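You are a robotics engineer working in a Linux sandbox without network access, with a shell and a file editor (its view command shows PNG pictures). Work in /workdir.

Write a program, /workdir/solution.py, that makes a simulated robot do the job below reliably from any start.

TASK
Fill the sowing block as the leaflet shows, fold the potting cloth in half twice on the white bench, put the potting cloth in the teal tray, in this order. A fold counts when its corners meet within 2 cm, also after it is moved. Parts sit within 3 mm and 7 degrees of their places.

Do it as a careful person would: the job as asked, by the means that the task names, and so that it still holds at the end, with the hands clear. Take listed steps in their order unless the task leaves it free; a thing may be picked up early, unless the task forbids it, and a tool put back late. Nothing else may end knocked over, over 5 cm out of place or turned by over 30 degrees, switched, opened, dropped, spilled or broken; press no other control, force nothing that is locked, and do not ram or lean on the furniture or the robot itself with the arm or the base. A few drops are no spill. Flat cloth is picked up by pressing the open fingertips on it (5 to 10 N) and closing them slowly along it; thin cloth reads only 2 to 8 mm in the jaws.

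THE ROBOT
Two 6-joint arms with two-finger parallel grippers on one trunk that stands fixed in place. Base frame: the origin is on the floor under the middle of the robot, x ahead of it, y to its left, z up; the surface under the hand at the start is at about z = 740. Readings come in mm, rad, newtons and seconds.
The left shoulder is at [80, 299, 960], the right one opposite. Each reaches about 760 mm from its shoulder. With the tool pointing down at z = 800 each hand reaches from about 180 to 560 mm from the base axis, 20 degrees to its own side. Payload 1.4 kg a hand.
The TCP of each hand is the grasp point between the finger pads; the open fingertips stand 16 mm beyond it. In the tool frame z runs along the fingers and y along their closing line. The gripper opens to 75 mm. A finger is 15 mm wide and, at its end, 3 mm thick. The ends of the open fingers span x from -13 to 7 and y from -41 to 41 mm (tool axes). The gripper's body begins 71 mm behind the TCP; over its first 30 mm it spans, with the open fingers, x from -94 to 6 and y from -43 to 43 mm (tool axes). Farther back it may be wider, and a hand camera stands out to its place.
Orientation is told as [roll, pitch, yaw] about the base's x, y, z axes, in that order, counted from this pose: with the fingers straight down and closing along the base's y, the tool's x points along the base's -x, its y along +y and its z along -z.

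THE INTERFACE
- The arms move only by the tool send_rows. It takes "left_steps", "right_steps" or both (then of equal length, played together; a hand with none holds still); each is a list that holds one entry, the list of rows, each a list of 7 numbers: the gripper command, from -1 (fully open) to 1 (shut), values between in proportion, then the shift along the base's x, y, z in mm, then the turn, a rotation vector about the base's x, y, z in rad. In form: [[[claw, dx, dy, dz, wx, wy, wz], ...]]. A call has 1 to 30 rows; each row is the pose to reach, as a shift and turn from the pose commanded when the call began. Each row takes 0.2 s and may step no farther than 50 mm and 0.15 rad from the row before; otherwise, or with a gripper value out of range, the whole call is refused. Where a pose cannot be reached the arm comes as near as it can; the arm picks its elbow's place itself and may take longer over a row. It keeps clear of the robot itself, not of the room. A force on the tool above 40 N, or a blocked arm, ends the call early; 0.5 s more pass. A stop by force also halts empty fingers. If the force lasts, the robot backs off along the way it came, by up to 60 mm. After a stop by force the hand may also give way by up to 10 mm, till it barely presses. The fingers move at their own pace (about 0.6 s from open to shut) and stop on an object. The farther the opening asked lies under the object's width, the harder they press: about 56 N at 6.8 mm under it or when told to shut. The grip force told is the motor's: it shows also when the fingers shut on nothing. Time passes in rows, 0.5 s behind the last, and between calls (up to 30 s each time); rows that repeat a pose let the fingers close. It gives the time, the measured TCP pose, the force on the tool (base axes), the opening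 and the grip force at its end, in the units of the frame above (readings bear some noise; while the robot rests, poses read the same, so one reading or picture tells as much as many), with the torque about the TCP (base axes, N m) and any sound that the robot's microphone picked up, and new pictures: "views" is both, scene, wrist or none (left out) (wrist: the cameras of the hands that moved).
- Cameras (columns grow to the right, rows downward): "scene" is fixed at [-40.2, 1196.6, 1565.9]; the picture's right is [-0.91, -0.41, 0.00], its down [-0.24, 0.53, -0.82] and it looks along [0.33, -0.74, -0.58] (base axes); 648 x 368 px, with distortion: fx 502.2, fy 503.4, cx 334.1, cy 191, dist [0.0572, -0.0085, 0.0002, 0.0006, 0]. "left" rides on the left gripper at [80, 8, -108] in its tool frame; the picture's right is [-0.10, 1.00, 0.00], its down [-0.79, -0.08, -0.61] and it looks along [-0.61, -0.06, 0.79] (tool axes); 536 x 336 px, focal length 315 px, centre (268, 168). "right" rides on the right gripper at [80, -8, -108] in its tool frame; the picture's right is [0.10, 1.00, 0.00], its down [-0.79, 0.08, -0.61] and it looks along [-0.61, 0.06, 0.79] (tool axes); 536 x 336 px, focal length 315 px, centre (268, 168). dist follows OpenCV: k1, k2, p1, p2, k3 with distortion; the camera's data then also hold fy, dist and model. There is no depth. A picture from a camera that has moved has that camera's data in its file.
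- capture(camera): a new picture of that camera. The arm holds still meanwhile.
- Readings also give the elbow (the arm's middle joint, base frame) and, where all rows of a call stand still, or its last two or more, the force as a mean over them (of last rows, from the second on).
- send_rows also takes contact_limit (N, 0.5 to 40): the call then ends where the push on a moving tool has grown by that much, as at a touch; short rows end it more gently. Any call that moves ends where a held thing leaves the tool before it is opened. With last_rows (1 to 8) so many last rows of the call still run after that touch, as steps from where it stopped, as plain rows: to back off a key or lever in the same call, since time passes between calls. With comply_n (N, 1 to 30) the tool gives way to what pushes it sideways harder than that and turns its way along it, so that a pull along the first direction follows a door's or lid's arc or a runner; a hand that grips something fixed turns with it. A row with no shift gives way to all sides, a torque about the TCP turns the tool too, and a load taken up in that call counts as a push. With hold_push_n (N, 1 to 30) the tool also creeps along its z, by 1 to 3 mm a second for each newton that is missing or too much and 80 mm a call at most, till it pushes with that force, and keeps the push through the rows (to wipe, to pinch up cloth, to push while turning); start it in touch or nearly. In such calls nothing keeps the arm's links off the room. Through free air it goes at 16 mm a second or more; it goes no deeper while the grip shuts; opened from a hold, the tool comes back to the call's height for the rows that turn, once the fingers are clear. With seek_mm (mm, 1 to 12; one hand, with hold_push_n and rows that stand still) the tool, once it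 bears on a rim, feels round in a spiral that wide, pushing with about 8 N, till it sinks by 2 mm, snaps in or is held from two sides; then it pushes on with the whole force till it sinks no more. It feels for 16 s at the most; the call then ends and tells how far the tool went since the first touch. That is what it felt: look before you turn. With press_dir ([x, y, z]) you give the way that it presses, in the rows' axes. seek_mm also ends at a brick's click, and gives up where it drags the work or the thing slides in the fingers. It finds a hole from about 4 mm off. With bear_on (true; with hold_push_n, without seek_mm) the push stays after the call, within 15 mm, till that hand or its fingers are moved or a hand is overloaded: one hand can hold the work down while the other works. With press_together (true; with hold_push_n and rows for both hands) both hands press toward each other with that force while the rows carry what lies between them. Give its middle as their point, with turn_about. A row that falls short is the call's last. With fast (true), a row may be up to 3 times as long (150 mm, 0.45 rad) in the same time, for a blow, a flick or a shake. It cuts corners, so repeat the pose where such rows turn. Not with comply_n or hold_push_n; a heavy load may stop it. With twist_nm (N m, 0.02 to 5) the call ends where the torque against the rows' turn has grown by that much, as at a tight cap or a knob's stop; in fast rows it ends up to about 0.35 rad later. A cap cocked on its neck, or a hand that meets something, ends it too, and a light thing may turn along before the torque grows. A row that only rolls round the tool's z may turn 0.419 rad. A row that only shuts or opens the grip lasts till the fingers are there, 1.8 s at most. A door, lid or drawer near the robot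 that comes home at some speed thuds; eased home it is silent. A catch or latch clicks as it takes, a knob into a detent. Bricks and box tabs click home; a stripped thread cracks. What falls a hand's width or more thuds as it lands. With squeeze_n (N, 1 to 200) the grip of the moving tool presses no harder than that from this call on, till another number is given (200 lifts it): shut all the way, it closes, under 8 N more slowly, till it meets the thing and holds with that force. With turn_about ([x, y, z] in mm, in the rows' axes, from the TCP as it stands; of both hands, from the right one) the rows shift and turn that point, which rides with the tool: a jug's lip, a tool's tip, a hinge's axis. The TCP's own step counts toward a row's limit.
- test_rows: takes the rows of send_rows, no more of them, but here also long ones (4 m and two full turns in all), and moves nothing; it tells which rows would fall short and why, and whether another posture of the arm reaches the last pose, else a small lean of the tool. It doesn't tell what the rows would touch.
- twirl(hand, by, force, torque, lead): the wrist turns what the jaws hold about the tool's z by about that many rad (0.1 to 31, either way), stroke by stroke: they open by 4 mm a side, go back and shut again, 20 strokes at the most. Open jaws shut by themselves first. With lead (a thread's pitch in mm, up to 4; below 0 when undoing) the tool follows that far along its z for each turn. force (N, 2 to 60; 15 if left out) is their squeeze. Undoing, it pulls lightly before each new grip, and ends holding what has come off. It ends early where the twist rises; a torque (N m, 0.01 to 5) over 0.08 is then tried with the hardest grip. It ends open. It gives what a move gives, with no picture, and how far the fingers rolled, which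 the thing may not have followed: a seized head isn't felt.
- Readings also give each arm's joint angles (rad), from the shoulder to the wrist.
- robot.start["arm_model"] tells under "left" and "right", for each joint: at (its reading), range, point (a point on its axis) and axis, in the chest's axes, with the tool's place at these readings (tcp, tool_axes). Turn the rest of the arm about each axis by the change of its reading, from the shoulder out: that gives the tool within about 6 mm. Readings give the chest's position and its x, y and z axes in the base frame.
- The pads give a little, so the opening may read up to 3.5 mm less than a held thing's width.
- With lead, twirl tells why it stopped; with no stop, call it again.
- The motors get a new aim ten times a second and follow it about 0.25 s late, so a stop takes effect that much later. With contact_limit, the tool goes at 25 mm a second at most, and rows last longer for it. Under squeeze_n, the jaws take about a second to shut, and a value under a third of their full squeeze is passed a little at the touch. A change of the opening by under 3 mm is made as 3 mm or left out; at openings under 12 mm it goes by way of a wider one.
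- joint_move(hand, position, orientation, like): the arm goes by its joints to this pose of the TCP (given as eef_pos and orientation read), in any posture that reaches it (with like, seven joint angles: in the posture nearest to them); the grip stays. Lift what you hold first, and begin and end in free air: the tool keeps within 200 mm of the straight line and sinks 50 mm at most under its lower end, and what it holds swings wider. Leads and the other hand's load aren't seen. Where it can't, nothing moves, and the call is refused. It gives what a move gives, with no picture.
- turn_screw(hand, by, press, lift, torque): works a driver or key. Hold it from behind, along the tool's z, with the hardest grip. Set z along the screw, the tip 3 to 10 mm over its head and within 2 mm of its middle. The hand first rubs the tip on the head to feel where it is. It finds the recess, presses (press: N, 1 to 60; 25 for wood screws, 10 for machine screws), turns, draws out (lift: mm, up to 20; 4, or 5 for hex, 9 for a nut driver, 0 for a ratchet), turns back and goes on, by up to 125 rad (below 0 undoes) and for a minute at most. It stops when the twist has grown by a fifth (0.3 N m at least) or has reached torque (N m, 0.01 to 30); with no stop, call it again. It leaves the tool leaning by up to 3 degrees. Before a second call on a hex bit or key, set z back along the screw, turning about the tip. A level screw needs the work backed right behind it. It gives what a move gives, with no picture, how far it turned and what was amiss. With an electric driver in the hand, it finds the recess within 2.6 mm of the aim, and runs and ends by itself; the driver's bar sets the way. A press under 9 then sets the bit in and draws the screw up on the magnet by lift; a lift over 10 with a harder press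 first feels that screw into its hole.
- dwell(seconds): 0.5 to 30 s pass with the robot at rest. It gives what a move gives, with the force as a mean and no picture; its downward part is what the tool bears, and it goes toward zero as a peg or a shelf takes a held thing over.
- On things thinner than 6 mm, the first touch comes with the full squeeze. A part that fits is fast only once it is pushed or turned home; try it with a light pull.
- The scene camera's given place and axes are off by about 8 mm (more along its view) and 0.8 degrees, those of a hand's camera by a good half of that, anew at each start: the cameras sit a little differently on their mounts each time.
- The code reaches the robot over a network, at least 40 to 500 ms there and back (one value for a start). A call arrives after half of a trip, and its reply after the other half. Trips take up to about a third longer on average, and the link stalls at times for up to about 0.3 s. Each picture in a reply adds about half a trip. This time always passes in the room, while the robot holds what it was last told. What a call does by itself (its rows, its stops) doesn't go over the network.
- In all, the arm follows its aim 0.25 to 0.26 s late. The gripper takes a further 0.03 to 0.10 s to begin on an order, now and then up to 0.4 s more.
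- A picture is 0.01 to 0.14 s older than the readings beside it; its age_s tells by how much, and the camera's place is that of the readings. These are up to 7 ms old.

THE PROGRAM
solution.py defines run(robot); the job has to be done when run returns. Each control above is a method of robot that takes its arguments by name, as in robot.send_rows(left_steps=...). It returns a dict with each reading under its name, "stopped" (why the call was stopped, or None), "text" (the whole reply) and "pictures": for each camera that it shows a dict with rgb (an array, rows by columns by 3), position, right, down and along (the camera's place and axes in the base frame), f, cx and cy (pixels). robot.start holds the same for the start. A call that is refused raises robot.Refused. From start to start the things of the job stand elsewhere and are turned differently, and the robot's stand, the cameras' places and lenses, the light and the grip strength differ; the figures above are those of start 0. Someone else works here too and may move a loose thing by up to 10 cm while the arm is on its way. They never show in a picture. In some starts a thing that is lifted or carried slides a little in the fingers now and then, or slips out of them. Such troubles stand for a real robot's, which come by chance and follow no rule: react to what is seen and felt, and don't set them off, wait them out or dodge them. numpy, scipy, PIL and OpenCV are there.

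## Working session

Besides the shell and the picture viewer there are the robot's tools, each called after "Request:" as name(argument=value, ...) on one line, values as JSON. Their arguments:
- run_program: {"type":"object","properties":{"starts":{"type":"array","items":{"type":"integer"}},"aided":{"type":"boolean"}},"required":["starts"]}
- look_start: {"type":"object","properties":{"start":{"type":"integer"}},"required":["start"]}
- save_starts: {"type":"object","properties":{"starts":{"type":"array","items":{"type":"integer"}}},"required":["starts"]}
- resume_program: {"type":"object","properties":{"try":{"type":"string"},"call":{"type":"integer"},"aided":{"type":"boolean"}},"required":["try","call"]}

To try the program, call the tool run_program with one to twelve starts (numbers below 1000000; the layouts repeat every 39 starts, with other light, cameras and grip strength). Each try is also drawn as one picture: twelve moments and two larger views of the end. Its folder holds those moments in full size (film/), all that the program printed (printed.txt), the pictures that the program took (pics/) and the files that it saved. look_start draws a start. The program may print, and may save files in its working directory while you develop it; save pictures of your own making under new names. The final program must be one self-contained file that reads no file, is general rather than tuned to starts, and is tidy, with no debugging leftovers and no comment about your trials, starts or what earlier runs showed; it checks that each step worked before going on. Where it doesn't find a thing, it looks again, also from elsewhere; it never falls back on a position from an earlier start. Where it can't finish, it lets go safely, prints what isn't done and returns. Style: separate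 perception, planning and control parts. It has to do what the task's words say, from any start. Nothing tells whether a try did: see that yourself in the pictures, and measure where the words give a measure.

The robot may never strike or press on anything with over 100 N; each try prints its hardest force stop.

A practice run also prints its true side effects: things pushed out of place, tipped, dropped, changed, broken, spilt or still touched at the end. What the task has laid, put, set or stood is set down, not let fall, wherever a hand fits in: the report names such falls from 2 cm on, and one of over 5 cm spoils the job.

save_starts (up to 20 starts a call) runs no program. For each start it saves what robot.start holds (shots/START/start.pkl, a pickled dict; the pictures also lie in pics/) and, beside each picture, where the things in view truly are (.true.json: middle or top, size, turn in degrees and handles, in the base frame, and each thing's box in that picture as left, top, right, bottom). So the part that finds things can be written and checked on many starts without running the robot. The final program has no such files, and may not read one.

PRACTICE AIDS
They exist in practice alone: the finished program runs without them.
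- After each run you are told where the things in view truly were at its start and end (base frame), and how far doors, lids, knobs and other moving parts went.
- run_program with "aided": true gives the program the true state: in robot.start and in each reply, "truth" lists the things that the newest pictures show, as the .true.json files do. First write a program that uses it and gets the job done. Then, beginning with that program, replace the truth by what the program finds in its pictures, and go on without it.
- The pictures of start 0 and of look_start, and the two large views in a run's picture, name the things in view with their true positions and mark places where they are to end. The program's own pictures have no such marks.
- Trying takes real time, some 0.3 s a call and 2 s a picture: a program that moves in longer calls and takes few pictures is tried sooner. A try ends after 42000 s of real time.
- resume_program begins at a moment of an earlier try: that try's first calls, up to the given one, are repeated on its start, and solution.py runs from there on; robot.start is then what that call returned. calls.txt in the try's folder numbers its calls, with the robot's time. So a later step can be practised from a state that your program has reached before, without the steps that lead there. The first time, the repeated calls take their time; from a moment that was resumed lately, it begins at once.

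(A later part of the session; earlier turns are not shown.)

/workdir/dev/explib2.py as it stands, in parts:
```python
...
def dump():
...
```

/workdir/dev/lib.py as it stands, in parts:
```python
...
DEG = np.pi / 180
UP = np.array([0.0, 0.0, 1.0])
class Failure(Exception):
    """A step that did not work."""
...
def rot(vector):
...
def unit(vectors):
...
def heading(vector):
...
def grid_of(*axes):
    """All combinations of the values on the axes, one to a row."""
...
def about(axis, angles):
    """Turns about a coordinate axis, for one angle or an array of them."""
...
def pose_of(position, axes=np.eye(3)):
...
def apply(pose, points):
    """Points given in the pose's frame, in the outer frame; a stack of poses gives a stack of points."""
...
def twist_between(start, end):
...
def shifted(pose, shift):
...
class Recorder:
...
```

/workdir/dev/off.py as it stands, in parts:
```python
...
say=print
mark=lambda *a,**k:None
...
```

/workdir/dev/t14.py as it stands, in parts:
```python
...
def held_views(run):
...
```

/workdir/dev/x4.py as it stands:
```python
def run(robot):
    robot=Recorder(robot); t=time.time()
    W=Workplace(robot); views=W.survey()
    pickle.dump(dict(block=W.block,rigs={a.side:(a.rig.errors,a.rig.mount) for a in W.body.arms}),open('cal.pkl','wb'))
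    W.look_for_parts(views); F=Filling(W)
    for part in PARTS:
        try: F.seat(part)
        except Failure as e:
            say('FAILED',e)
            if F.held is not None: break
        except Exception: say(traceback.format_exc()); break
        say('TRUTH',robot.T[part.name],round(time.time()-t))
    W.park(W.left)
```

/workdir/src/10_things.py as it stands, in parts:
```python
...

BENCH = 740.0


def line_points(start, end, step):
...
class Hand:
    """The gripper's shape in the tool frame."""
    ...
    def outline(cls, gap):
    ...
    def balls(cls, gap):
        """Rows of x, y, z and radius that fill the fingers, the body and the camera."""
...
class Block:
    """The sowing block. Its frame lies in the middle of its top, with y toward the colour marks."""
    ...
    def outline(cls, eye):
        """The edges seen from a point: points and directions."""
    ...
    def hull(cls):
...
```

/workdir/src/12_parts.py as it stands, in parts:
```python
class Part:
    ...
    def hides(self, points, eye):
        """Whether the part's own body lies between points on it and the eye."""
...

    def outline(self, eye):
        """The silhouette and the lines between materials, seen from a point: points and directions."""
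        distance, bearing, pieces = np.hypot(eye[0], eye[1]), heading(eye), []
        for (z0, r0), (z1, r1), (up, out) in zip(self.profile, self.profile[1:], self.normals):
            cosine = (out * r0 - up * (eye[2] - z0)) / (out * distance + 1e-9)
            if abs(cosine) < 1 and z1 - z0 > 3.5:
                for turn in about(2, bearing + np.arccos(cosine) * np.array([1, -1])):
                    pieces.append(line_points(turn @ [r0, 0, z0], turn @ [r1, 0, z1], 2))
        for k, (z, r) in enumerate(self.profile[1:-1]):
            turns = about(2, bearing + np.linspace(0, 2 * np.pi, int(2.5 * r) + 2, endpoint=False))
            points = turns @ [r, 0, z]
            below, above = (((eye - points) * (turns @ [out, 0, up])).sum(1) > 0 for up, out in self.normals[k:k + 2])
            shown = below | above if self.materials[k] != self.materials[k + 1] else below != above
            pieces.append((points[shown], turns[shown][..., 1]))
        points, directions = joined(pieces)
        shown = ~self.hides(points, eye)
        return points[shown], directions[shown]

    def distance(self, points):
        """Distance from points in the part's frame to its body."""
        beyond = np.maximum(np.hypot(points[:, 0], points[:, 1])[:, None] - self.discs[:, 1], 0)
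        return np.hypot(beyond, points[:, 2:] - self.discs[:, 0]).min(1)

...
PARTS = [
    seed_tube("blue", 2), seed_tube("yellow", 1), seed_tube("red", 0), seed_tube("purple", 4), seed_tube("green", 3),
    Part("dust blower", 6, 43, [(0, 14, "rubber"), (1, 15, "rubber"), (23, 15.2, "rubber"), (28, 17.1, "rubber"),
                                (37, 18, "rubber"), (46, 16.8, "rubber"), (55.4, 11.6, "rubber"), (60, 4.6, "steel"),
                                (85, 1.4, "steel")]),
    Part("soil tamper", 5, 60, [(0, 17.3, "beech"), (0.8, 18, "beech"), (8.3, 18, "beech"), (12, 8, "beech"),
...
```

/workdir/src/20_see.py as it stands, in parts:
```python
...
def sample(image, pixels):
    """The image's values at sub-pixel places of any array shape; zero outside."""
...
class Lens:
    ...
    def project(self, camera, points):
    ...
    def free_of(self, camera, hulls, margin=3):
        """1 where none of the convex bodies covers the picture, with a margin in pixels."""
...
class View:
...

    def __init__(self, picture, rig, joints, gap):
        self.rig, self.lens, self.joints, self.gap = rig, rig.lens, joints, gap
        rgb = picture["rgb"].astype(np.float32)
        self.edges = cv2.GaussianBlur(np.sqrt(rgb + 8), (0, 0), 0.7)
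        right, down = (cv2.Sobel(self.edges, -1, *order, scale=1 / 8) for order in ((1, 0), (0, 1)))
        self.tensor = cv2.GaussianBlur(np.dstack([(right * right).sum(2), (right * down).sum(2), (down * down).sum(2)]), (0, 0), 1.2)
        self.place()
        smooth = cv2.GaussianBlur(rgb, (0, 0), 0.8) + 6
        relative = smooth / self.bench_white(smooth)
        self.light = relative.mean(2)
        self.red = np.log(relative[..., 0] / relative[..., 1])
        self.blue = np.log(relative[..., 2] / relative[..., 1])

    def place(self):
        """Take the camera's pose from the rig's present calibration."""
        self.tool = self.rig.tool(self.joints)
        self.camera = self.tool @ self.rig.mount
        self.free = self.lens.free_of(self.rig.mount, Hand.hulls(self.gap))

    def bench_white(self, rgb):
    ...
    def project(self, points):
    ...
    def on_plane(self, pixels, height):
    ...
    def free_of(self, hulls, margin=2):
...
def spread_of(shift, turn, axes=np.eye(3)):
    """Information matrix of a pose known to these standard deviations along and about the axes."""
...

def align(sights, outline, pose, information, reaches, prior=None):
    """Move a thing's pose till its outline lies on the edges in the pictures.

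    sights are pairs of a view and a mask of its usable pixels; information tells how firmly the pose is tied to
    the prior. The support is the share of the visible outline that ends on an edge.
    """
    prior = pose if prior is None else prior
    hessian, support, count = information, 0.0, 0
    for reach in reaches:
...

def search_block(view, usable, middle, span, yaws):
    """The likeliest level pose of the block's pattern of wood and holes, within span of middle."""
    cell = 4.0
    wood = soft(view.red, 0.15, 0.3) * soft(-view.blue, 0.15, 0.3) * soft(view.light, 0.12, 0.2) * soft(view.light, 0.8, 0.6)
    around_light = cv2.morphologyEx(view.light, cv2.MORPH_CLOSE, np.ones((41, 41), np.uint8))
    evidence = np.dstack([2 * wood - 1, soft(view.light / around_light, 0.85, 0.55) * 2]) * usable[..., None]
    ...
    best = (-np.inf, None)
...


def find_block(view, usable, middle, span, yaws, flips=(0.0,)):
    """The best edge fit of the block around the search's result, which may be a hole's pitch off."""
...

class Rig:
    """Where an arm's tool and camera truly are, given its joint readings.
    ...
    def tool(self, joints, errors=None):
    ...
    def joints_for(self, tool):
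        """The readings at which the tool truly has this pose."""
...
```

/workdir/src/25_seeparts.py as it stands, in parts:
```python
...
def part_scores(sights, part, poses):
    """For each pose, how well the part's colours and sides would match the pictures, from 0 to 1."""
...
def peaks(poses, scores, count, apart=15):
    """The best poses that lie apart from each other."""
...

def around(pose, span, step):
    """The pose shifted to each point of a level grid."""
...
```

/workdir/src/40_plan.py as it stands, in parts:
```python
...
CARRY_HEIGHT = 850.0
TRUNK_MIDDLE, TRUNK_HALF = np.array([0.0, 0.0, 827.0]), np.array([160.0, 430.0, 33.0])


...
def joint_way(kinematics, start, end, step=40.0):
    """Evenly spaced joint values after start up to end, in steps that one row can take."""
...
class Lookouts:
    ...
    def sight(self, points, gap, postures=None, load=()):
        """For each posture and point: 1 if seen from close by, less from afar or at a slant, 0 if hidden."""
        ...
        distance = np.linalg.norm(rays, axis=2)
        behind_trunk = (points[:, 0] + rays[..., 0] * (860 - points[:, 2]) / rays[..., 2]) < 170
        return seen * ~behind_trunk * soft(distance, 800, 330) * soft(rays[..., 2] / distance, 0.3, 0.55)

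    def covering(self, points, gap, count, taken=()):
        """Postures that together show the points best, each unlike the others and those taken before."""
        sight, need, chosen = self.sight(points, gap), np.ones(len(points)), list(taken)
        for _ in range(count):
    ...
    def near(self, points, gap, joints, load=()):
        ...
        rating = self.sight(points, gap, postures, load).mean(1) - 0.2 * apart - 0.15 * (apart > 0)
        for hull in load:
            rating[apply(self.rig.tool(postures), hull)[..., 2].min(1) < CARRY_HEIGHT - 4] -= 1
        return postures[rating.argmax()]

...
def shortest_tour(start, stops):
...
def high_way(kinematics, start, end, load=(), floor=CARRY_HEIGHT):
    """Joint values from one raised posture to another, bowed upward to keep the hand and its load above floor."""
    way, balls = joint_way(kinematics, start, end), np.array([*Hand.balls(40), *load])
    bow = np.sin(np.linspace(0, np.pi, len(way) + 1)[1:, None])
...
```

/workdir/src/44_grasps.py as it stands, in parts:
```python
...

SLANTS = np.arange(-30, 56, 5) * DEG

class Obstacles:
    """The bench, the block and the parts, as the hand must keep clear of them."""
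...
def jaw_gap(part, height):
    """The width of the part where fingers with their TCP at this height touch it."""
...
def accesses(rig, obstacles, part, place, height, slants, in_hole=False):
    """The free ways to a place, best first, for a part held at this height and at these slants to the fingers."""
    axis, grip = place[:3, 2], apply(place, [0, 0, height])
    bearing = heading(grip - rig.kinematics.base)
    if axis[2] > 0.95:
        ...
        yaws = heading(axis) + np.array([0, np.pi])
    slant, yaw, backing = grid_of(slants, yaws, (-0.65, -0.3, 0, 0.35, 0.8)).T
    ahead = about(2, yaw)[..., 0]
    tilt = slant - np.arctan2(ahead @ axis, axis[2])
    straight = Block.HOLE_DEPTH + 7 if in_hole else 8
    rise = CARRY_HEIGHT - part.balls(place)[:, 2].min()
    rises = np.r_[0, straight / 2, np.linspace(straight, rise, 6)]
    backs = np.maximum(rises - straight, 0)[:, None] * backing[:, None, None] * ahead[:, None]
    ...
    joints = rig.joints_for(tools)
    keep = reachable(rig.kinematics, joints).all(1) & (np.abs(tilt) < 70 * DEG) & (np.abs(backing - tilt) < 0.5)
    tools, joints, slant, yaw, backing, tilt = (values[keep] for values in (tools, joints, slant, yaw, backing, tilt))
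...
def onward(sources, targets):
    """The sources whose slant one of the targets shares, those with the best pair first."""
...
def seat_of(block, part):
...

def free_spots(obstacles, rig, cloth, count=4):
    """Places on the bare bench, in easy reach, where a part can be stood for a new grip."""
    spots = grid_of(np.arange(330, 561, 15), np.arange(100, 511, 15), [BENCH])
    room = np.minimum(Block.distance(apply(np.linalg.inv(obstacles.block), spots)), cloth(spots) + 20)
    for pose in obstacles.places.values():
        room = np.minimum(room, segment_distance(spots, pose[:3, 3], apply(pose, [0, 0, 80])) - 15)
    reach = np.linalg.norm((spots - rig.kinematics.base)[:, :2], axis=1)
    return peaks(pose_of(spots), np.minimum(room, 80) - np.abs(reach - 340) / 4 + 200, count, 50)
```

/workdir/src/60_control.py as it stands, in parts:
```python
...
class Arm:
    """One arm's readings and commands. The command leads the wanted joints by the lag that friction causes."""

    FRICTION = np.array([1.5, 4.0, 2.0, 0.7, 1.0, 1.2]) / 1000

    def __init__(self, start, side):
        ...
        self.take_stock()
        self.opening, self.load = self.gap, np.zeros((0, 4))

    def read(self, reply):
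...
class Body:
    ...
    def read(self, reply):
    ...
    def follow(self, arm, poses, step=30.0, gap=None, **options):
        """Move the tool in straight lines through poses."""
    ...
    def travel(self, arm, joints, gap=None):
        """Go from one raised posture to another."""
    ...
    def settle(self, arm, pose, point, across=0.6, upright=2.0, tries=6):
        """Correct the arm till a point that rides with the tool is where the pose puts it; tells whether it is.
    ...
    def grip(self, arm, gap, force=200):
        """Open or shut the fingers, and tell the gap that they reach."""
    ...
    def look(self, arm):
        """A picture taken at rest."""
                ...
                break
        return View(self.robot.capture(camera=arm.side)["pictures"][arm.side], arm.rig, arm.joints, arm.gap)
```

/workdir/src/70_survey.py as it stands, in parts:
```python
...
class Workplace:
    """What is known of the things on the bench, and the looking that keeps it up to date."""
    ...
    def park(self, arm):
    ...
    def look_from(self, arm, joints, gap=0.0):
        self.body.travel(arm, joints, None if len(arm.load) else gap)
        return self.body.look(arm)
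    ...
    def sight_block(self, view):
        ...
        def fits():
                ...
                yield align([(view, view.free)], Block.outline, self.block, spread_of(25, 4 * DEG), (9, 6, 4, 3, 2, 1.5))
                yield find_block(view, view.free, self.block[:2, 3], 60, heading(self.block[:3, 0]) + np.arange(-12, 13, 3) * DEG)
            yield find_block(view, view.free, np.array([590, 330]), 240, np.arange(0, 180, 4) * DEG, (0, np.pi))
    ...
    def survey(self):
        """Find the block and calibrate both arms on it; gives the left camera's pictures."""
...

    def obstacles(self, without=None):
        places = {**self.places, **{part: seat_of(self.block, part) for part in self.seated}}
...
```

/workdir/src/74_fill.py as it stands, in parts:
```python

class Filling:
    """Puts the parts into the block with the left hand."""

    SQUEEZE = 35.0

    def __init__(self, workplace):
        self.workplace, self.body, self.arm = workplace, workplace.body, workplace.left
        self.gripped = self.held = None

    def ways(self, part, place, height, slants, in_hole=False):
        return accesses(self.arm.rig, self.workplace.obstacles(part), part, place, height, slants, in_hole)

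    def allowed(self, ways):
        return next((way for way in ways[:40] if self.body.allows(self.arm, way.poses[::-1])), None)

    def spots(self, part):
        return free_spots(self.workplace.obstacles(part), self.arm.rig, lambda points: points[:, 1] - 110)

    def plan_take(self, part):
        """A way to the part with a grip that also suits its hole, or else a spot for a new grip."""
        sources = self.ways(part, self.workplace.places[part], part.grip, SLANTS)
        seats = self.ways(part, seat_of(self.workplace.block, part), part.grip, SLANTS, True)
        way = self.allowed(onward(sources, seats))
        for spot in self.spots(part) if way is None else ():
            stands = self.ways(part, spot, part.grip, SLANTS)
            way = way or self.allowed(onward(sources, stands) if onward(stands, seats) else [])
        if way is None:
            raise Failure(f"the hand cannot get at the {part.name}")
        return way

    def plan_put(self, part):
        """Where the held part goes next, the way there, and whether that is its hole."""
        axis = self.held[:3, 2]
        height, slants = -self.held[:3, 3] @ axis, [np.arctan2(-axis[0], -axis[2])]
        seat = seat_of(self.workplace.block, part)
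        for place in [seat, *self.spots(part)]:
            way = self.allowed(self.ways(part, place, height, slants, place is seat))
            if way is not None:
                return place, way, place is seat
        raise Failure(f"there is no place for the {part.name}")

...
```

```bash
cd /workdir && python3 - <<'E'
p='src/10_things.py'; s=open(p).read()
s=s.replace("BENCH = 740.0\n","BENCH = 740.0\nTRUNK_MIDDLE, TRUNK_HALF = np.array([0.0, 0.0, 827.0]), np.array([160.0, 430.0, 33.0])\n")
open(p,'w').write(s)
p='src/40_plan.py'; s=open(p).read()
s=s.replace("TRUNK_MIDDLE, TRUNK_HALF = np.array([0.0, 0.0, 827.0]), np.array([160.0, 430.0, 33.0])\n","")
s=s.replace("/ rays[..., 2]) < 170","/ rays[..., 2]) < 178")
open(p,'w').write(s)

p='src/12_parts.py'; s=open(p).read()
s=s.replace('''    def outline(self, eye):
        """The silhouette and the lines between materials, seen from a point: points and directions."""''','''    def outline(self, eye, sunk=0.0):
        """The silhouette and the lines between materials above the height sunk, seen from a point: points and directions."""''')
s=s.replace("shown = ~self.hides(points, eye)","shown = ~self.hides(points, eye) & (points[:, 2] >= sunk)")
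s=s.replace('''    def distance(self, points):''','''    def lying(self):
        """The part's pose as it lies with its middle over the origin and its top toward x."""
        z, r = self.profile.T
        middle = np.average(self.bands[:, 0], weights=self.bands[:, 1]**2)
        slopes = np.arange(-9, 9.5, 0.5)[:, None] * DEG
        lifts = (r * np.cos(slopes) - (z - middle) * np.sin(slopes)).max(1)
        return pose_of(lifts.min() * UP, about(1, np.pi / 2 - slopes[lifts.argmin(), 0])) @ pose_of(-middle * UP)

    def distance(self, points):''')
open(p,'w').write(s)

p='src/20_see.py'; s=open(p).read()
s=s.replace('''        self.free = self.lens.free_of(self.rig.mount, Hand.hulls(self.gap))
''','''        pixels = grid_of(*map(np.arange, self.lens.shape))[:, ::-1]
        beyond = np.abs(self.on_plane(pixels, TRUNK_MIDDLE[2] + TRUNK_HALF[2]) - TRUNK_MIDDLE) - TRUNK_HALF
        past_trunk = (beyond[:, :2].max(1) > 8) | (self.camera[0, 3] > 250) | (self.camera[2, 3] < 860)
        self.free = self.lens.free_of(self.rig.mount, Hand.hulls(self.gap)) * past_trunk.reshape(self.lens.shape)
''')
s=s.replace('''def align(sights''','''def snap(view, usable, outline, pose, shifts):
    """Of the shifted poses, the one whose outline lies on the strongest edges, and that strength from 0 to 1."""
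    points, directions = outline(apply(np.linalg.inv(pose), view.camera[:3, 3]))
    normals = view.normals(apply(pose, points), directions @ pose[:3, :3].T)[1]
    pixels = view.project(apply(pose, points) + shifts[:, None])
    step = np.linalg.norm(sample(view.edges, pixels + 0.8 * normals) - sample(view.edges, pixels - 0.8 * normals), axis=2)
    seen = sample(usable, pixels)
    strengths = (seen * step / (step + 0.9)).sum(1) / (seen.sum(1) + 0.2 * len(points))
    return shifted(pose, shifts[strengths.argmax()]), strengths.max()


def align(sights''')
a=s.index('def find_block'); b=s.index('class Rig')
s=s[:a]+'''def find_block(view, usable_at, middle, span, yaws, flips=(0.0,)):
    """The best edge fit of the block around the search's result, which may be a hole's pitch off.

    usable_at gives the usable pixels for a pose of the block, or for an unknown one.
    """
    guess = search_block(view, usable_at(None), middle, span, yaws)
    guesses = [guess @ pose_of([slide, 0, 0], about(2, flip)) for slide in (0, -51, 51) for flip in flips]
    fits = [align([(view, usable_at(guess))], Block.outline, guess, spread_of(25, 4 * DEG), (9, 6, 4, 3, 2, 1.5))
            for guess in guesses]
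    return max(fits, key=lambda fit: fit.support * min(fit.count, 200))


'''+s[b:]
open(p,'w').write(s)

p='src/25_seeparts.py'; s=open(p).read()
s=s[:s.index('def around')]+'''def level_shifts(span, step):
    offsets = np.arange(-span, span + 0.1, step)
    return grid_of(offsets, offsets, [0])


def fit_part(sights, part, guess, information, sunk=0.0):
    """Align a part from a guessed pose; gives the fit and a rating of it from 0 to 1."""
    fit = align(sights, lambda eye: part.outline(eye, sunk), guess, information, (4, 3, 2, 1.5))
    return fit, float(np.sqrt(fit.support * part_scores(sights, part, fit.pose[None])[0]))


def search_part(sights, part, poses, information, count):
    """The best rated fit that starts from one of the poses."""
    scores = np.concatenate([part_scores(sights, part, poses[k:k + 20000]) for k in range(0, len(poses), 20000)])
    fits = []
    for peak in peaks(poses, scores, count, 25):
        guesses = shifted(peak, level_shifts(3, 1.5))
        fits.append(fit_part(sights, part, guesses[part_scores(sights, part, guesses).argmax()], information))
    return max(fits, key=lambda found: found[1])


def shown_share(view, usable, part, pose):
    points = part.outline(apply(np.linalg.inv(pose), view.camera[:3, 3]))[0]
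    return (sample(usable, view.project(apply(pose, points))) > 0.99).mean()


def fit_held(view, part, gripped):
    """The part's pose in the tool frame. It may have slid from the pose it was gripped in, or clearly swung."""
    axes, sights = view.tool[:3, :3], [(view, view.free)]

    def snapped(swing, span, step):
        offsets = np.arange(-span, span + 0.1, step)
        guess = view.tool @ pose_of([0, 0, 0], about(1, swing)) @ gripped
        return snap(view, view.free, part.outline, guess, grid_of(offsets, [-0.4, 0, 0.4], offsets) @ axes.T)

    def aligned(guess, swing):
        return align(sights, part.outline, guess, spread_of([0.7, 0.5, 0.7], [0.4 * DEG, swing, 0.4 * DEG], axes), (2, 1.5))

    fit = aligned(snapped(0, 5, 0.4)[0], 0.1 * DEG)
    say('  held',twist_between(gripped,np.linalg.inv(view.tool)@fit.pose)/[1,1,1,DEG,DEG,DEG],round(fit.support,2),view.gap)  # DEV
    if fit.support < 0.75:
        guess = max((snapped(swing, 16, 0.8) for swing in np.arange(-30, 31, 5) * DEG), key=lambda found: found[1])[0]
        slid = aligned(snap(view, view.free, part.outline, guess, level_shifts(0.9, 0.3)[:, [0, 2, 1]] @ axes.T)[0], 3 * DEG)
        say('  slid?',twist_between(gripped,np.linalg.inv(view.tool)@slid.pose)/[1,1,1,DEG,DEG,DEG],round(slid.support,2),'SLID'*int(slid.support>fit.support+.2))  # DEV
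        if slid.support > fit.support + 0.2:
            fit = slid
    mark(view,'held',part.outline,fit.pose)  # DEV
    return np.linalg.inv(view.tool) @ fit.pose if fit.support > 0.45 else gripped
'''
open(p,'w').write(s)

p='src/44_grasps.py'; s=open(p).read()
s=s.replace("SLANTS = np.arange(-30, 56, 5) * DEG","SLANTS = np.arange(-140, 141, 5) * DEG")
s=s.replace('''    bearing = heading(grip - rig''','''    grip[2] = max(grip[2], BENCH + Hand.TIP + 3)
    bearing = heading(grip - rig''')
s=s.replace('''    slant, yaw, backing = grid_of(slants, yaws, (-0.65, -0.3, 0, 0.35, 0.8)).T
    ahead = about(2, yaw)[..., 0]
    tilt = slant - np.arctan2(ahead @ axis, axis[2])
''','''    slant, yaw, backing = grid_of(slants, yaws, (-0.65, -0.3, 0, 0.35, 0.8)).T
    tilt = slant - np.arctan2(about(2, yaw)[..., 0] @ axis, axis[2])
    keep = (np.abs(tilt - 5 * DEG) < 58 * DEG) & (np.abs(backing - tilt) < 0.45)
    slant, yaw, backing, tilt = (values[keep] for values in (slant, yaw, backing, tilt))
    ahead = about(2, yaw)[..., 0]
''')
s=s.replace(" & (np.abs(tilt) < 70 * DEG) & (np.abs(backing - tilt) < 0.5)","")
s=s.replace("rise = CARRY_HEIGHT - part.balls(place)[:, 2].min()","rise = CARRY_HEIGHT - part.hull(place)[:, 2].min() + 2")
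s=s.replace("def free_spots(obstacles, rig, cloth, count=4):","def free_spots(obstacles, rig, avoided=(), count=3):")
s=s.replace("spots = grid_of(np.arange(330, 561, 15), np.arange(100, 511, 15), [BENCH])","spots = grid_of(np.arange(330, 561, 15), np.arange(150, 511, 15), [BENCH])")
s=s.replace("room = np.minimum(Block.distance(apply(np.linalg.inv(obstacles.block), spots)), cloth(spots) + 20)","local = apply(np.linalg.inv(obstacles.block), spots)\n    room = np.where(spots[:, 0] < obstacles.block[0, 3], Block.distance(local), 0)")
s=s.replace('''    reach = np.linalg.norm((spots''','''    for point in avoided:
        room = np.minimum(room, np.linalg.norm(spots - point, axis=1) - 90)
    reach = np.linalg.norm((spots''')
s+='''

class Router:
    """Plans the moves that bring a part to its hole: straight, or by standing it down or laying it down for a new grip."""

    def __init__(self, rig, obstacles, part):
        self.rig, self.obstacles, self.part = rig, obstacles, part
        self.seat = seat_of(obstacles.block, part)

    def ways(self, place, height=None, slants=SLANTS):
        return accesses(self.rig, self.obstacles, self.part, place, height or self.part.grip, slants, place is self.seat)

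    def goals(self, aside_from=None):
        """Places with their ways, nearest to the job's end first; only spots on the bench when it is to go aside from a point."""
        spots = free_spots(self.obstacles, self.rig, [] if aside_from is None else [aside_from])
        seats, stands = self.ways(self.seat), []
        if aside_from is None:
            yield self.seat, seats
        for spot in spots:
            ways = self.ways(spot)
            if onward(ways, seats):
                stands += ways
                yield spot, ways
        for spot, yaw in itertools.product(spots[:2], np.arange(4) * np.pi / 2):
            place = spot @ pose_of([0, 0, 0], about(2, yaw)) @ self.part.lying()
            ways = self.ways(place)
            if onward(ways, sorted(stands, key=lambda way: -way.merit)):
                yield place, ways

    def takes(self, place, aside_from=None):
        """Ways to take the part from its place, best first."""
        sources = self.ways(place)
        for _, targets in self.goals(aside_from) if sources else ():
            yield from onward(sources, targets)[:12]

    def puts(self, held, aside_from=None):
        """Places to put the held part, and ways there, best first."""
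        axis = held[:3, 2]
        for place, _ in self.goals(aside_from):
            for way in self.ways(place, -held[:3, 3] @ axis, [np.arctan2(-axis[0], -axis[2])])[:12]:
                yield place, way
'''
open(p,'w').write(s)

p='src/70_survey.py'; s=open(p).read()
s=s.replace("find_block(view, view.free, ","find_block(view, lambda pose: view.free, ")
a=s.index('    def obstacles(self')
s=s[:a]+'''    def obstacles(self, *without):
        places = {**self.places, **{part: seat_of(self.block, part) for part in self.seated}}
        return Obstacles(self.block, {part: pose for part, pose in places.items() if part not in without})

    def usable(self, view, part=None, before=None, block=None):
        """The pixels that neither the load nor another known part covers; with before, only parts nearer than that count."""
        eye = view.camera[:3, 3]
        reach = np.inf if before is None else np.linalg.norm(before - eye)
        places = {**self.places, **{other: seat_of(self.block if block is None else block, other) for other in self.seated}}
        hulls = [other.hull(pose) for other, pose in places.items() if other is not part and np.linalg.norm(pose[:3, 3] - eye) < reach]
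        return view.free_of(hulls + [apply(view.tool, hull) for hull in view.load])

    def find_part(self, part, views, fallen):
        """The best fit and its rating for a part that stands on the bench or, if fallen, stands or lies anywhere."""
        spots = grid_of(np.arange(165, 800, 5), np.arange(-120, 680, 5), [BENCH])
        on_block = Block.distance(apply(np.linalg.inv(self.block), spots + 10 * UP)) < 0
        spots[on_block, 2] = Block.TOP
        sights = [(view, self.usable(view, part)) for view in views]
        count = 10 if "milky" in part.materials else 4
        found = search_part(sights, part, pose_of(spots if fallen else spots[~on_block]), spread_of([5, 5, 0.5], 0.5 * DEG), count)
        if fallen and found[1] < 0.6:
            poses = np.concatenate([pose_of(spots[k % 2::2], about(2, k * np.pi / 12)) @ part.lying() for k in range(24)])
            lying = search_part(sights[-6:], part, poses, spread_of([5, 5, 2], 5 * DEG), count)
            found = max(found, lying, key=lambda entry: entry[1])
        say('found',part.name,found[0].pose[:3,3],found[0].pose[:3,2],round(found[1],2))  # DEV
        return found

    def look_over(self, points, count, taken=()):
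        arm = self.left
        postures = self.lookouts[arm].covering(points, arm.gap if arm.load else 0.0, count, [view.joints for view in taken], arm.load)
        return [self.look_from(arm, joints) for joints in shortest_tour(arm.joints, postures)]

    def look_for_parts(self, views=(), fallen=False, held=None):
        """Look the bench over till all loose parts are found, closer and from other sides where one is in doubt."""
        self.places, views = {}, list(views)
        area = grid_of(np.arange(170, 720, 30), np.arange(40, 620, 30), [BENCH + 40])
        views += self.look_over(area, 5, views)
        for needed in (0.56, 0.52, 0.47, 0.42):
            doubts = []
            for part in sorted(PARTS, key=lambda part: "milky" in part.materials):
                if part not in [*self.seated, *self.places, held]:
                    fit, rating = self.find_part(part, views, fallen or needed < 0.55)
                    if rating > needed:
                        self.places[part] = fit.pose
                    else:
                        doubts.append(part.hull(fit.pose))
            if not doubts:
                return
            views += self.look_over(area * [1, 1.25, 1] - [0, 130, 0], 3, views) + self.look_over(np.concatenate(doubts), 2, views)

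    def look_for_block(self):
        """Find the block near where it was, with whatever sits in it."""
        views = []
        for count in range(5):
            around = self.block[:3, 3] + level_shifts(120 + 20 * count, 30)
            views += self.look_over(around, 1, views)
            view = views[-1]
            yaws = heading(self.block[:3, 0]) + np.arange(-45, 46, 3) * DEG

            def usable_at(pose):
                return self.usable(view, block=pose_of([0, 0, 0]) if pose is None else pose)

            fit = align([(view, usable_at(self.block))], Block.outline, self.block, spread_of(5, DEG), (9, 6, 4, 3, 2, 1.5))
            if fit.support < 0.7:
                fit = find_block(view, usable_at, self.block[:2, 3], 140, yaws)
            say('block again',fit.pose[:3,3],round(fit.support,2),fit.count); mark(view,'block',Block.outline,fit.pose)  # DEV
            if fit.support > 0.7 and fit.count > 100:
                self.block = levelled(fit.pose)
                return views
        raise Failure("the sowing block was not found again")

    def check_seated(self):
        """Look at the block from three sides and strike off the parts that do not sit in their holes."""
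        views = self.look_for_block()
        views += self.look_over(apply(self.block, Block.HOLES + 30 * UP), 3, views)
        for part in list(self.seated):
            seat = seat_of(self.block, part)
            sights = [(view, self.usable(view, part, seat[:3, 3])) for view in views]
            fit, rating = fit_part(sights, part, seat, spread_of(2, DEG), Block.HOLE_DEPTH + 2)
            miss = twist_between(seat, fit.pose)
            say('seated',part.name,miss/[1,1,1,DEG,DEG,DEG],round(fit.support,2),round(rating,2))  # DEV
            if rating < 0.3 or np.linalg.norm(miss[:3]) > 6:
                self.seated.remove(part)
        return views

    def refit_part(self, part, view):
        """The part's pose in a close picture, or as known if too little of it shows; raises if it is not there."""
        pose = self.obstacles().places[part]
        usable = self.usable(view, part, pose[:3, 3])
        if shown_share(view, usable, part, pose) < 0.4:
            say('  refit',part.name,'hidden'); mark(view,'part',part.outline,pose,usable)  # DEV
            return pose
        sunk = (Block.HOLE_DEPTH + 2) * (part in self.seated)
        guess = snap(view, usable, lambda eye: part.outline(eye, sunk), pose, level_shifts(7, 0.5) + [0, 0, 0])[0]
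        fit, rating = fit_part([(view, usable)], part, guess, spread_of([2, 2, 0.7], DEG if pose[2, 2] > 0.95 else 3 * DEG), sunk)
        say('  refit',part.name,twist_between(pose,fit.pose)/[1,1,1,DEG,DEG,DEG],round(rating,2),round(fit.support,2),fit.count); mark(view,'part',part.outline,fit.pose,usable)  # DEV
        if fit.support < 0.42 or rating < 0.22:
            raise Failure(f"the {part.name} is not where it was")
        upright = fit.pose[2, 2] > np.cos(2 * DEG)
        return pose_of(fit.pose[:3, 3]) if upright else fit.pose

    def refit_block(self, view):
        """The block's pose in a close picture, which also updates its place; raises if it is not where it was."""
        usable = self.usable(view)
        fit = align([(view, usable)], Block.outline, self.block, spread_of([2, 2, 1], np.array([0.2, 0.2, 0.5]) * DEG), (9, 6, 4, 3, 2, 1.5))
        say('  block',twist_between(self.block,fit.pose)/[1,1,1,DEG,DEG,DEG],round(fit.support,2),fit.count); mark(view,'block',Block.outline,fit.pose,usable)  # DEV
        if fit.support < 0.5:
            raise Failure("the block is not where it was")
        self.block = levelled(fit.pose)
        return fit.pose
'''
s=s.replace("level_shifts(7, 0.5) + [0, 0, 0]","level_shifts(7, 0.5)")
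s=s.replace("None if len(arm.load) else gap","None if arm.load else gap")
open(p,'w').write(s)

p='src/20_see.py'; s=open(p).read()
s=s.replace('''    def __init__(self, picture, rig, joints, gap):
        self.rig, self.lens, self.joints, self.gap = rig, rig.lens, joints, gap''','''    def __init__(self, picture, rig, joints, gap, load=()):
        self.rig, self.lens, self.joints, self.gap, self.load = rig, rig.lens, joints, gap, load''')
s=s.replace('''def search_block(''','''def levelled(block):
    return pose_of([*block[:2, 3], Block.TOP], about(2, heading(block[:3, 0])))


def search_block(''')
open(p,'w').write(s)

p='src/60_control.py'; s=open(p).read()
s=s.replace("self.gap, np.zeros((0, 4))","self.gap, []").replace("arm.rig, arm.joints, arm.gap)","arm.rig, arm.joints, arm.gap, arm.load)")
s=s.replace('''The command leads the wanted joints by the lag that friction causes."""''','''The command leads the wanted joints by the lag that friction causes.

    The load is a list of hulls in the tool frame.
    """''')
open(p,'w').write(s)

p='src/40_plan.py'; s=open(p).read()
s=s.replace("balls = joint_way(kinematics, start, end), np.array([*Hand.balls(40), *load])","balls = joint_way(kinematics, start, end), np.array([*Hand.balls(40), *([*point, 0] for hull in load for point in hull)])")
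s=s.replace('''        return seen * ~behind_trunk *''','''        for hull in load:
            seen *= apply(cameras @ np.linalg.inv(self.rig.mount), hull)[..., 2:].min(1) > CARRY_HEIGHT - 6
        return seen * ~behind_trunk *''')
s=s.replace('''        for hull in load:
            rating[apply(self.rig.tool(postures), hull)[..., 2].min(1) < CARRY_HEIGHT - 4] -= 1
''','')
s=s.replace("def covering(self, points, gap, count, taken=()):","def covering(self, points, gap, count, taken=(), load=()):").replace("sight, need, chosen = self.sight(points, gap), ","sight, need, chosen = self.sight(points, gap, load=load), ")
open(p,'w').write(s)

open('src/74_fill.py','w').write('''

class Filling:
    """Puts the parts into the block with the left hand."""

    SQUEEZE = 35.0
    AIMS = (0.0, 0.0, -2.5, 2.5)

    def __init__(self, workplace):
        self.workplace, self.body, self.arm = workplace, workplace.body, workplace.left
        self.part = self.gripped = self.held = self.aside_from = None
        self.misses = 0

    def router(self, part, *ignored):
        return Router(self.arm.rig, self.workplace.obstacles(part, *ignored), part)

    def allows(self, way):
        return self.body.allows(self.arm, way.poses[::-1])

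    def plan_take(self, part):
        """The part to take and the way to it: the wanted one, or else a neighbour that stands in the way."""
        places = self.workplace.places
        if part not in places:
            raise Failure(f"the {part.name} was not found")
        self.aside_from = None
        for way in filter(self.allows, self.router(part).takes(places[part])):
            return part, way
        self.aside_from = places[part][:3, 3]
        near = sorted(set(places) - {part}, key=lambda other: np.linalg.norm(places[other][:3, 3] - self.aside_from))[:4]
        for other in sorted(near, key=lambda other: not any(self.router(part, other).takes(places[part]))):
            for way in filter(self.allows, self.router(other).takes(places[other], self.aside_from)):
                return other, way
        raise Failure(f"the hand cannot get at the {part.name}")

    def look_at(self, points, way):
        """A picture of the points from the top of a way, or from near it."""
        arm = self.arm
        gap = arm.gap if arm.load else way.gap
        joints = self.workplace.lookouts[arm].near(points, gap, arm.rig.joints_for(way.poses[-1]), arm.load)
        return self.workplace.look_from(arm, joints, gap)

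    def descend(self, poses):
        self.body.travel(self.arm, self.arm.rig.joints_for(poses[-1]))
        self.body.follow(self.arm, poses[-2::-1], 14.0, rest=1)

    def withdraw(self, poses):
        """Go up a way from the present height on."""
        above = poses[poses[:, 2, 3] > self.arm.pose[2, 3] + 2]
        if len(above):
            self.body.follow(self.arm, above, 14.0, rest=1)

    def note_hold(self, part, held):
        self.part, self.held = part, held
        self.arm.load = [part.hull(held)] if part else []

    def take(self, part, way):
        body, arm, workplace = self.body, self.arm, self.workplace
        planned = workplace.places[part]
        say('take',part.name,way.poses[0][:3,3],'yaw',round(heading(-way.poses[0][:3,0])/DEG),'slant',round(way.slant/DEG),'room',round(way.room),'gap',way.gap)  # DEV

        def poses_after(view):
            workplace.places[part] = workplace.refit_part(part, view)
            return shifted(way.poses, apply(workplace.places[part], part.grip * UP) - apply(planned, part.grip * UP))

        poses = poses_after(self.look_at(part.hull(planned), way))
        try:
            self.descend(poses[3:])
            poses = poses_after(body.look(arm))
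            body.follow(arm, poses[2::-1], 10.0, rest=1)
            body.settle(arm, poses[0], [0, 0, 0], 1.8, 3.0)
            gap = body.grip(arm, 0.0, self.SQUEEZE)
            if abs(gap - jaw_gap(part, part.grip) + 2) > 6:
                body.grip(arm, way.gap)
                raise Failure(f"the fingers missed the {part.name}")
            self.gripped = centred(np.linalg.inv(arm.pose) @ workplace.places.pop(part), part.grip)
            say('  gap',gap,'held',self.gripped[:3,3])  # DEV
            self.note_hold(part, self.gripped)
        finally:
            self.withdraw(poses)

    def check_hold(self, view):
        """Update how the part lies in the fingers; raises if it has left them."""
        part = self.part
        if view.gap < 8:
            self.note_hold(None, None)
            raise Failure(f"the {part.name} slipped out of the fingers")
        self.note_hold(part, fit_held(view, part, self.gripped))
        change = twist_between(self.gripped, self.held)
        if np.linalg.norm(change[:3]) > 3.5 or abs(change[4]) > 4 * DEG:
            self.gripped = self.held
        view.load = self.arm.load

    def put(self):
        body, arm, workplace, part = self.body, self.arm, self.workplace, self.part
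        self.check_hold(body.look(arm))
        router = self.router(part)
        place, way = next((put for put in router.puts(self.held, self.aside_from) if self.allows(put[1])), (None, None))
        if way is None:
            raise Failure(f"there is no place for the {part.name}")
        in_hole = place is router.seat
        say('put',part.name,in_hole,way.poses[0][:3,3],'yaw',round(heading(-way.poses[0][:3,0])/DEG),'slant',round(way.slant/DEG),'room',round(way.room))  # DEV
        aim = self.AIMS[self.misses % len(self.AIMS)] * unit(way.poses[0, :3, 0] * [1, 1, 0])

        def poses_after(view):
            self.check_hold(view)
            goal = shifted(seat_of(workplace.refit_block(view), part), aim) if in_hole else place
            return shifted(placing(way.poses[0], self.held, goal), way.poses[:, :3, 3] - way.poses[0, :3, 3])

        sought = apply(workplace.block, np.r_[Block.HOLES, Block.CORNERS]) if in_hole else part.hull(place)
        poses = poses_after(self.look_at(sought, way))
        try:
            self.descend(poses[2:])
            poses = poses_after(body.look(arm))
            self.lower(poses, in_hole)
            body.grip(arm, way.gap)
            self.note_hold(None, None)
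            self.misses = 0
            if in_hole:
                workplace.seated.append(part)
            else:
                workplace.places[part] = place
            self.withdraw(poses[:3])
            workplace.refit_part(part, body.look(arm))
        finally:
            self.withdraw(poses)

    def lower(self, poses, in_hole):
        """Set the held part down the last stretch of a way; raises if it stays on the hole's rim."""
        body, arm, foot = self.body, self.arm, self.held[:3, 3]
        if in_hole:
            body.settle(arm, shifted(poses[2], -2 * UP), foot, 0.8, 4.0)
        for height in (7, -3) if in_hole else (-3,):
            goal = shifted(poses[0], height * UP)
            body.follow(arm, [goal], 4.0, rest=1, touching=True)
            miss = apply(arm.pose, foot) - apply(goal, foot)
            say('  down',miss,arm.force)  # DEV
            if miss[2] > 8.5 and in_hole:
                self.misses += 1
                raise Failure(f"the {self.part.name} does not go into its hole")

    def review(self):
        """Find anew where everything is."""
        views = self.workplace.check_seated()
        self.workplace.look_for_parts(views, fallen=True, held=self.part)

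    def run(self):
        """Seat the parts in the leaflet's order, and go over them again at the end."""
        workplace, troubles = self.workplace, 0
        for _ in range(60):
            wanted = [part for part in PARTS if part not in workplace.seated]
            if not wanted:
                self.review()
                if len(workplace.seated) == len(PARTS):
                    return
                continue
            try:
                misses = self.misses
                if self.part is None:
                    self.take(*self.plan_take(wanted[0]))
                self.put()
            except Failure as trouble:
                say('TROUBLE',trouble)  # DEV
                troubles += 1
                if troubles > 12:
                    raise
                if self.misses == misses:
                    self.review()
        raise Failure("the block does not get full")
''')
p='src/44_grasps.py'; s=open(p).read()
s=s.replace('''def free_spots''','''def centred(held, height):
    """A part's pose in the tool frame once the jaws have pushed its axis into their middle plane."""
    axis = unit(held[:3, 2] * [1, 0, 1])
    return pose_of(apply(held, height * UP) * [1, 0, 1] - height * axis, about(1, np.arctan2(axis[0], axis[2])))


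def placing(tool, held, place):
    """The tool pose near the given one that puts a held part at a place."""
    turn = np.cross(tool[:3, :3] @ held[:3, 2], place[:3, 2])
    axes = rot(unit(turn) * np.arcsin(np.linalg.norm(turn))) @ tool[:3, :3]
    return pose_of(place[:3, 3] - axes @ held[:3, 3], axes)


def free_spots''')
open(p,'w').write(s)
open('dev/x4.py','w').write('''def run(robot):
    robot=Recorder(robot); t=time.time()
    W=Workplace(robot); views=W.survey()
    pickle.dump(dict(block=W.block,rigs={a.side:(a.rig.errors,a.rig.mount) for a in W.body.arms}),open('cal.pkl','wb'))
    try: W.look_for_parts(views); Filling(W).run(); say('DONE',time.time()-t)
    except Exception: say('FAILED',traceback.format_exc())
    W.park(W.left)
''')
E
dev/build.sh x4.py; cd dev; cat > t16.py <<'E'
from off import *
from t14 import held_views
import time
out=[]; say=lambda *a:out.append(a)
import off; off.say=say
for run in ('020_start12','020_start30','020_start36'):
    H=held_views(run); t=time.time(); row=[]
    for part,v,held,sl in H:
        out.clear(); h=fit_held(v,part,held); d=twist_between(held,h); row.append(f"{part.name[:3]} {d[0]:.1f},{d[2]:.1f} {out[0][2]}"+(f" ?{out[1][2]}{out[1][3]}" if len(out)>1 else ''))
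    print(run,' | '.join(row),round(time.time()-t))
for p in PARTS[4:]: print(p.name,p.lying()[:3,2:].T)
E
python3 t16.py
```

```text
020_start12 blu -2.3,0.8 0.92 | blu -1.6,-0.4 0.8 | blu -2.1,0.8 0.72 ?0.77 | yel 1.2,-2.5 0.86 | yel 1.7,-3.4 0.75 ?0.89 | yel 1.3,-2.4 0.73 ?0.84 | red -1.9,-0.4 0.9 | red -2.0,0.5 0.76 | red -1.2,-1.2 0.85 | pur -0.3,-0.6 0.94 | pur -0.5,-0.4 0.92 | pur -0.6,-0.1 0.98 | pur 0.2,-3.0 0.8 | pur 0.4,-3.4 0.85 | pur -0.5,-2.0 0.84 | gre -1.4,-1.0 0.85 | gre -0.5,-2.0 0.75 | gre -1.4,-0.9 0.79 | dus 0.2,-0.6 0.94 | dus 0.2,-0.6 0.93 | dus 0.6,-1.0 0.93 | soi -2.8,-0.3 0.89 | soi -2.6,-0.8 0.85 | soi -2.4,-0.8 0.82 | see -3.6,1.5 0.4 ?0.6SLID | see -2.3,1.0 0.26 ?0.53SLID | see 0.0,0.0 0.36 ?0.44 | dro 1.7,-1.9 0.83 | dro 2.2,-2.0 0.79 | dro 2.1,-2.0 0.82 | lea 0.8,-1.8 0.6 ?0.66 | lea 0.1,-1.4 0.65 ?0.68 | lea 0.3,-1.3 0.62 ?0.6 7
020_start30 blu -0.6,-0.9 0.83 | blu 0.4,-2.3 0.83 | blu 0.2,-1.9 0.86 | yel -0.4,-2.1 0.78 | yel 0.9,-4.0 0.85 | yel 0.9,-4.0 0.78 | red -0.8,-3.8 0.78 | red -0.5,-3.6 0.72 ?0.72 | red -0.3,-3.8 0.7 ?0.6 | pur -1.9,-0.8 0.88 | pur -1.1,-1.9 0.89 | pur -1.6,-1.1 0.93 | gre -1.1,-2.0 0.75 ?0.79 | gre -0.6,-2.7 0.79 | gre -0.4,-3.2 0.77 | dus -2.7,-2.1 0.84 | dus -2.5,-2.2 0.84 | dus -2.1,-2.7 0.85 | soi -1.1,-2.2 0.85 | soi -0.2,-4.0 0.81 | soi -0.4,-3.1 0.7 ?0.73 | see -0.2,-0.5 0.88 | see 0.5,-1.6 0.86 | see 0.7,-1.6 0.89 | dro 0.1,-4.6 0.83 | dro 0.3,-4.8 0.84 | dro 0.2,-4.4 0.84 | lea -2.1,-0.8 0.83 | lea -1.9,-0.9 0.66 ?0.66 | lea -1.9,-0.9 0.64 ?0.64 5
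020_start36 blu -2.1,-1.1 0.81 | blu -1.3,-2.4 0.79 | blu -0.8,-3.1 0.83 | yel -0.2,-0.5 0.81 | yel 1.2,-2.5 0.85 | yel 0.9,-1.8 0.72 ?0.72 | red -2.0,-2.1 0.66 ?0.65 | red -2.0,-2.0 0.64 ?0.7 | red -1.9,-2.1 0.64 ?0.62 | pur -1.2,-1.7 0.79 | pur -0.9,-2.4 0.68 ?0.75 | pur -1.0,-2.0 0.85 | dus -0.9,-1.8 0.76 | dus -0.3,-2.3 0.74 ?0.73 | dus 0.2,-3.1 0.83 | soi -2.0,-1.3 0.74 ?0.74 | soi -1.7,-1.7 0.82 | soi -1.7,-2.2 0.77 | see -1.7,0.5 0.88 | see -1.7,0.7 0.75 | see -0.9,-0.8 0.81 | dro -0.5,-1.8 0.71 ?0.74 | dro -0.6,-1.4 0.83 | dro 0.4,-3.3 0.79 | lea -2.8,-1.2 0.85 | lea -2.6,-1.5 0.84 | lea -2.2,-1.7 0.61 ?0.65 7
green seed tube [[  1.     0.     0.03]
 [-30.25   0.    11.16]]
dust blower [[  1.     0.     0.08]
 [-29.73   0.    15.04]]
soil tamper [[  0.99   0.    -0.11]
 [-30.35   0.    18.82]]
seedling dibber [[  1.     0.     0.  ]
 [-29.16   0.    12.1 ]]
dropper bottle [[  1.     0.     0.  ]
 [-25.63   0.    14.6 ]]
leaf brush [[  1.     0.     0.02]
 [-40.36   0.    12.98]]
```

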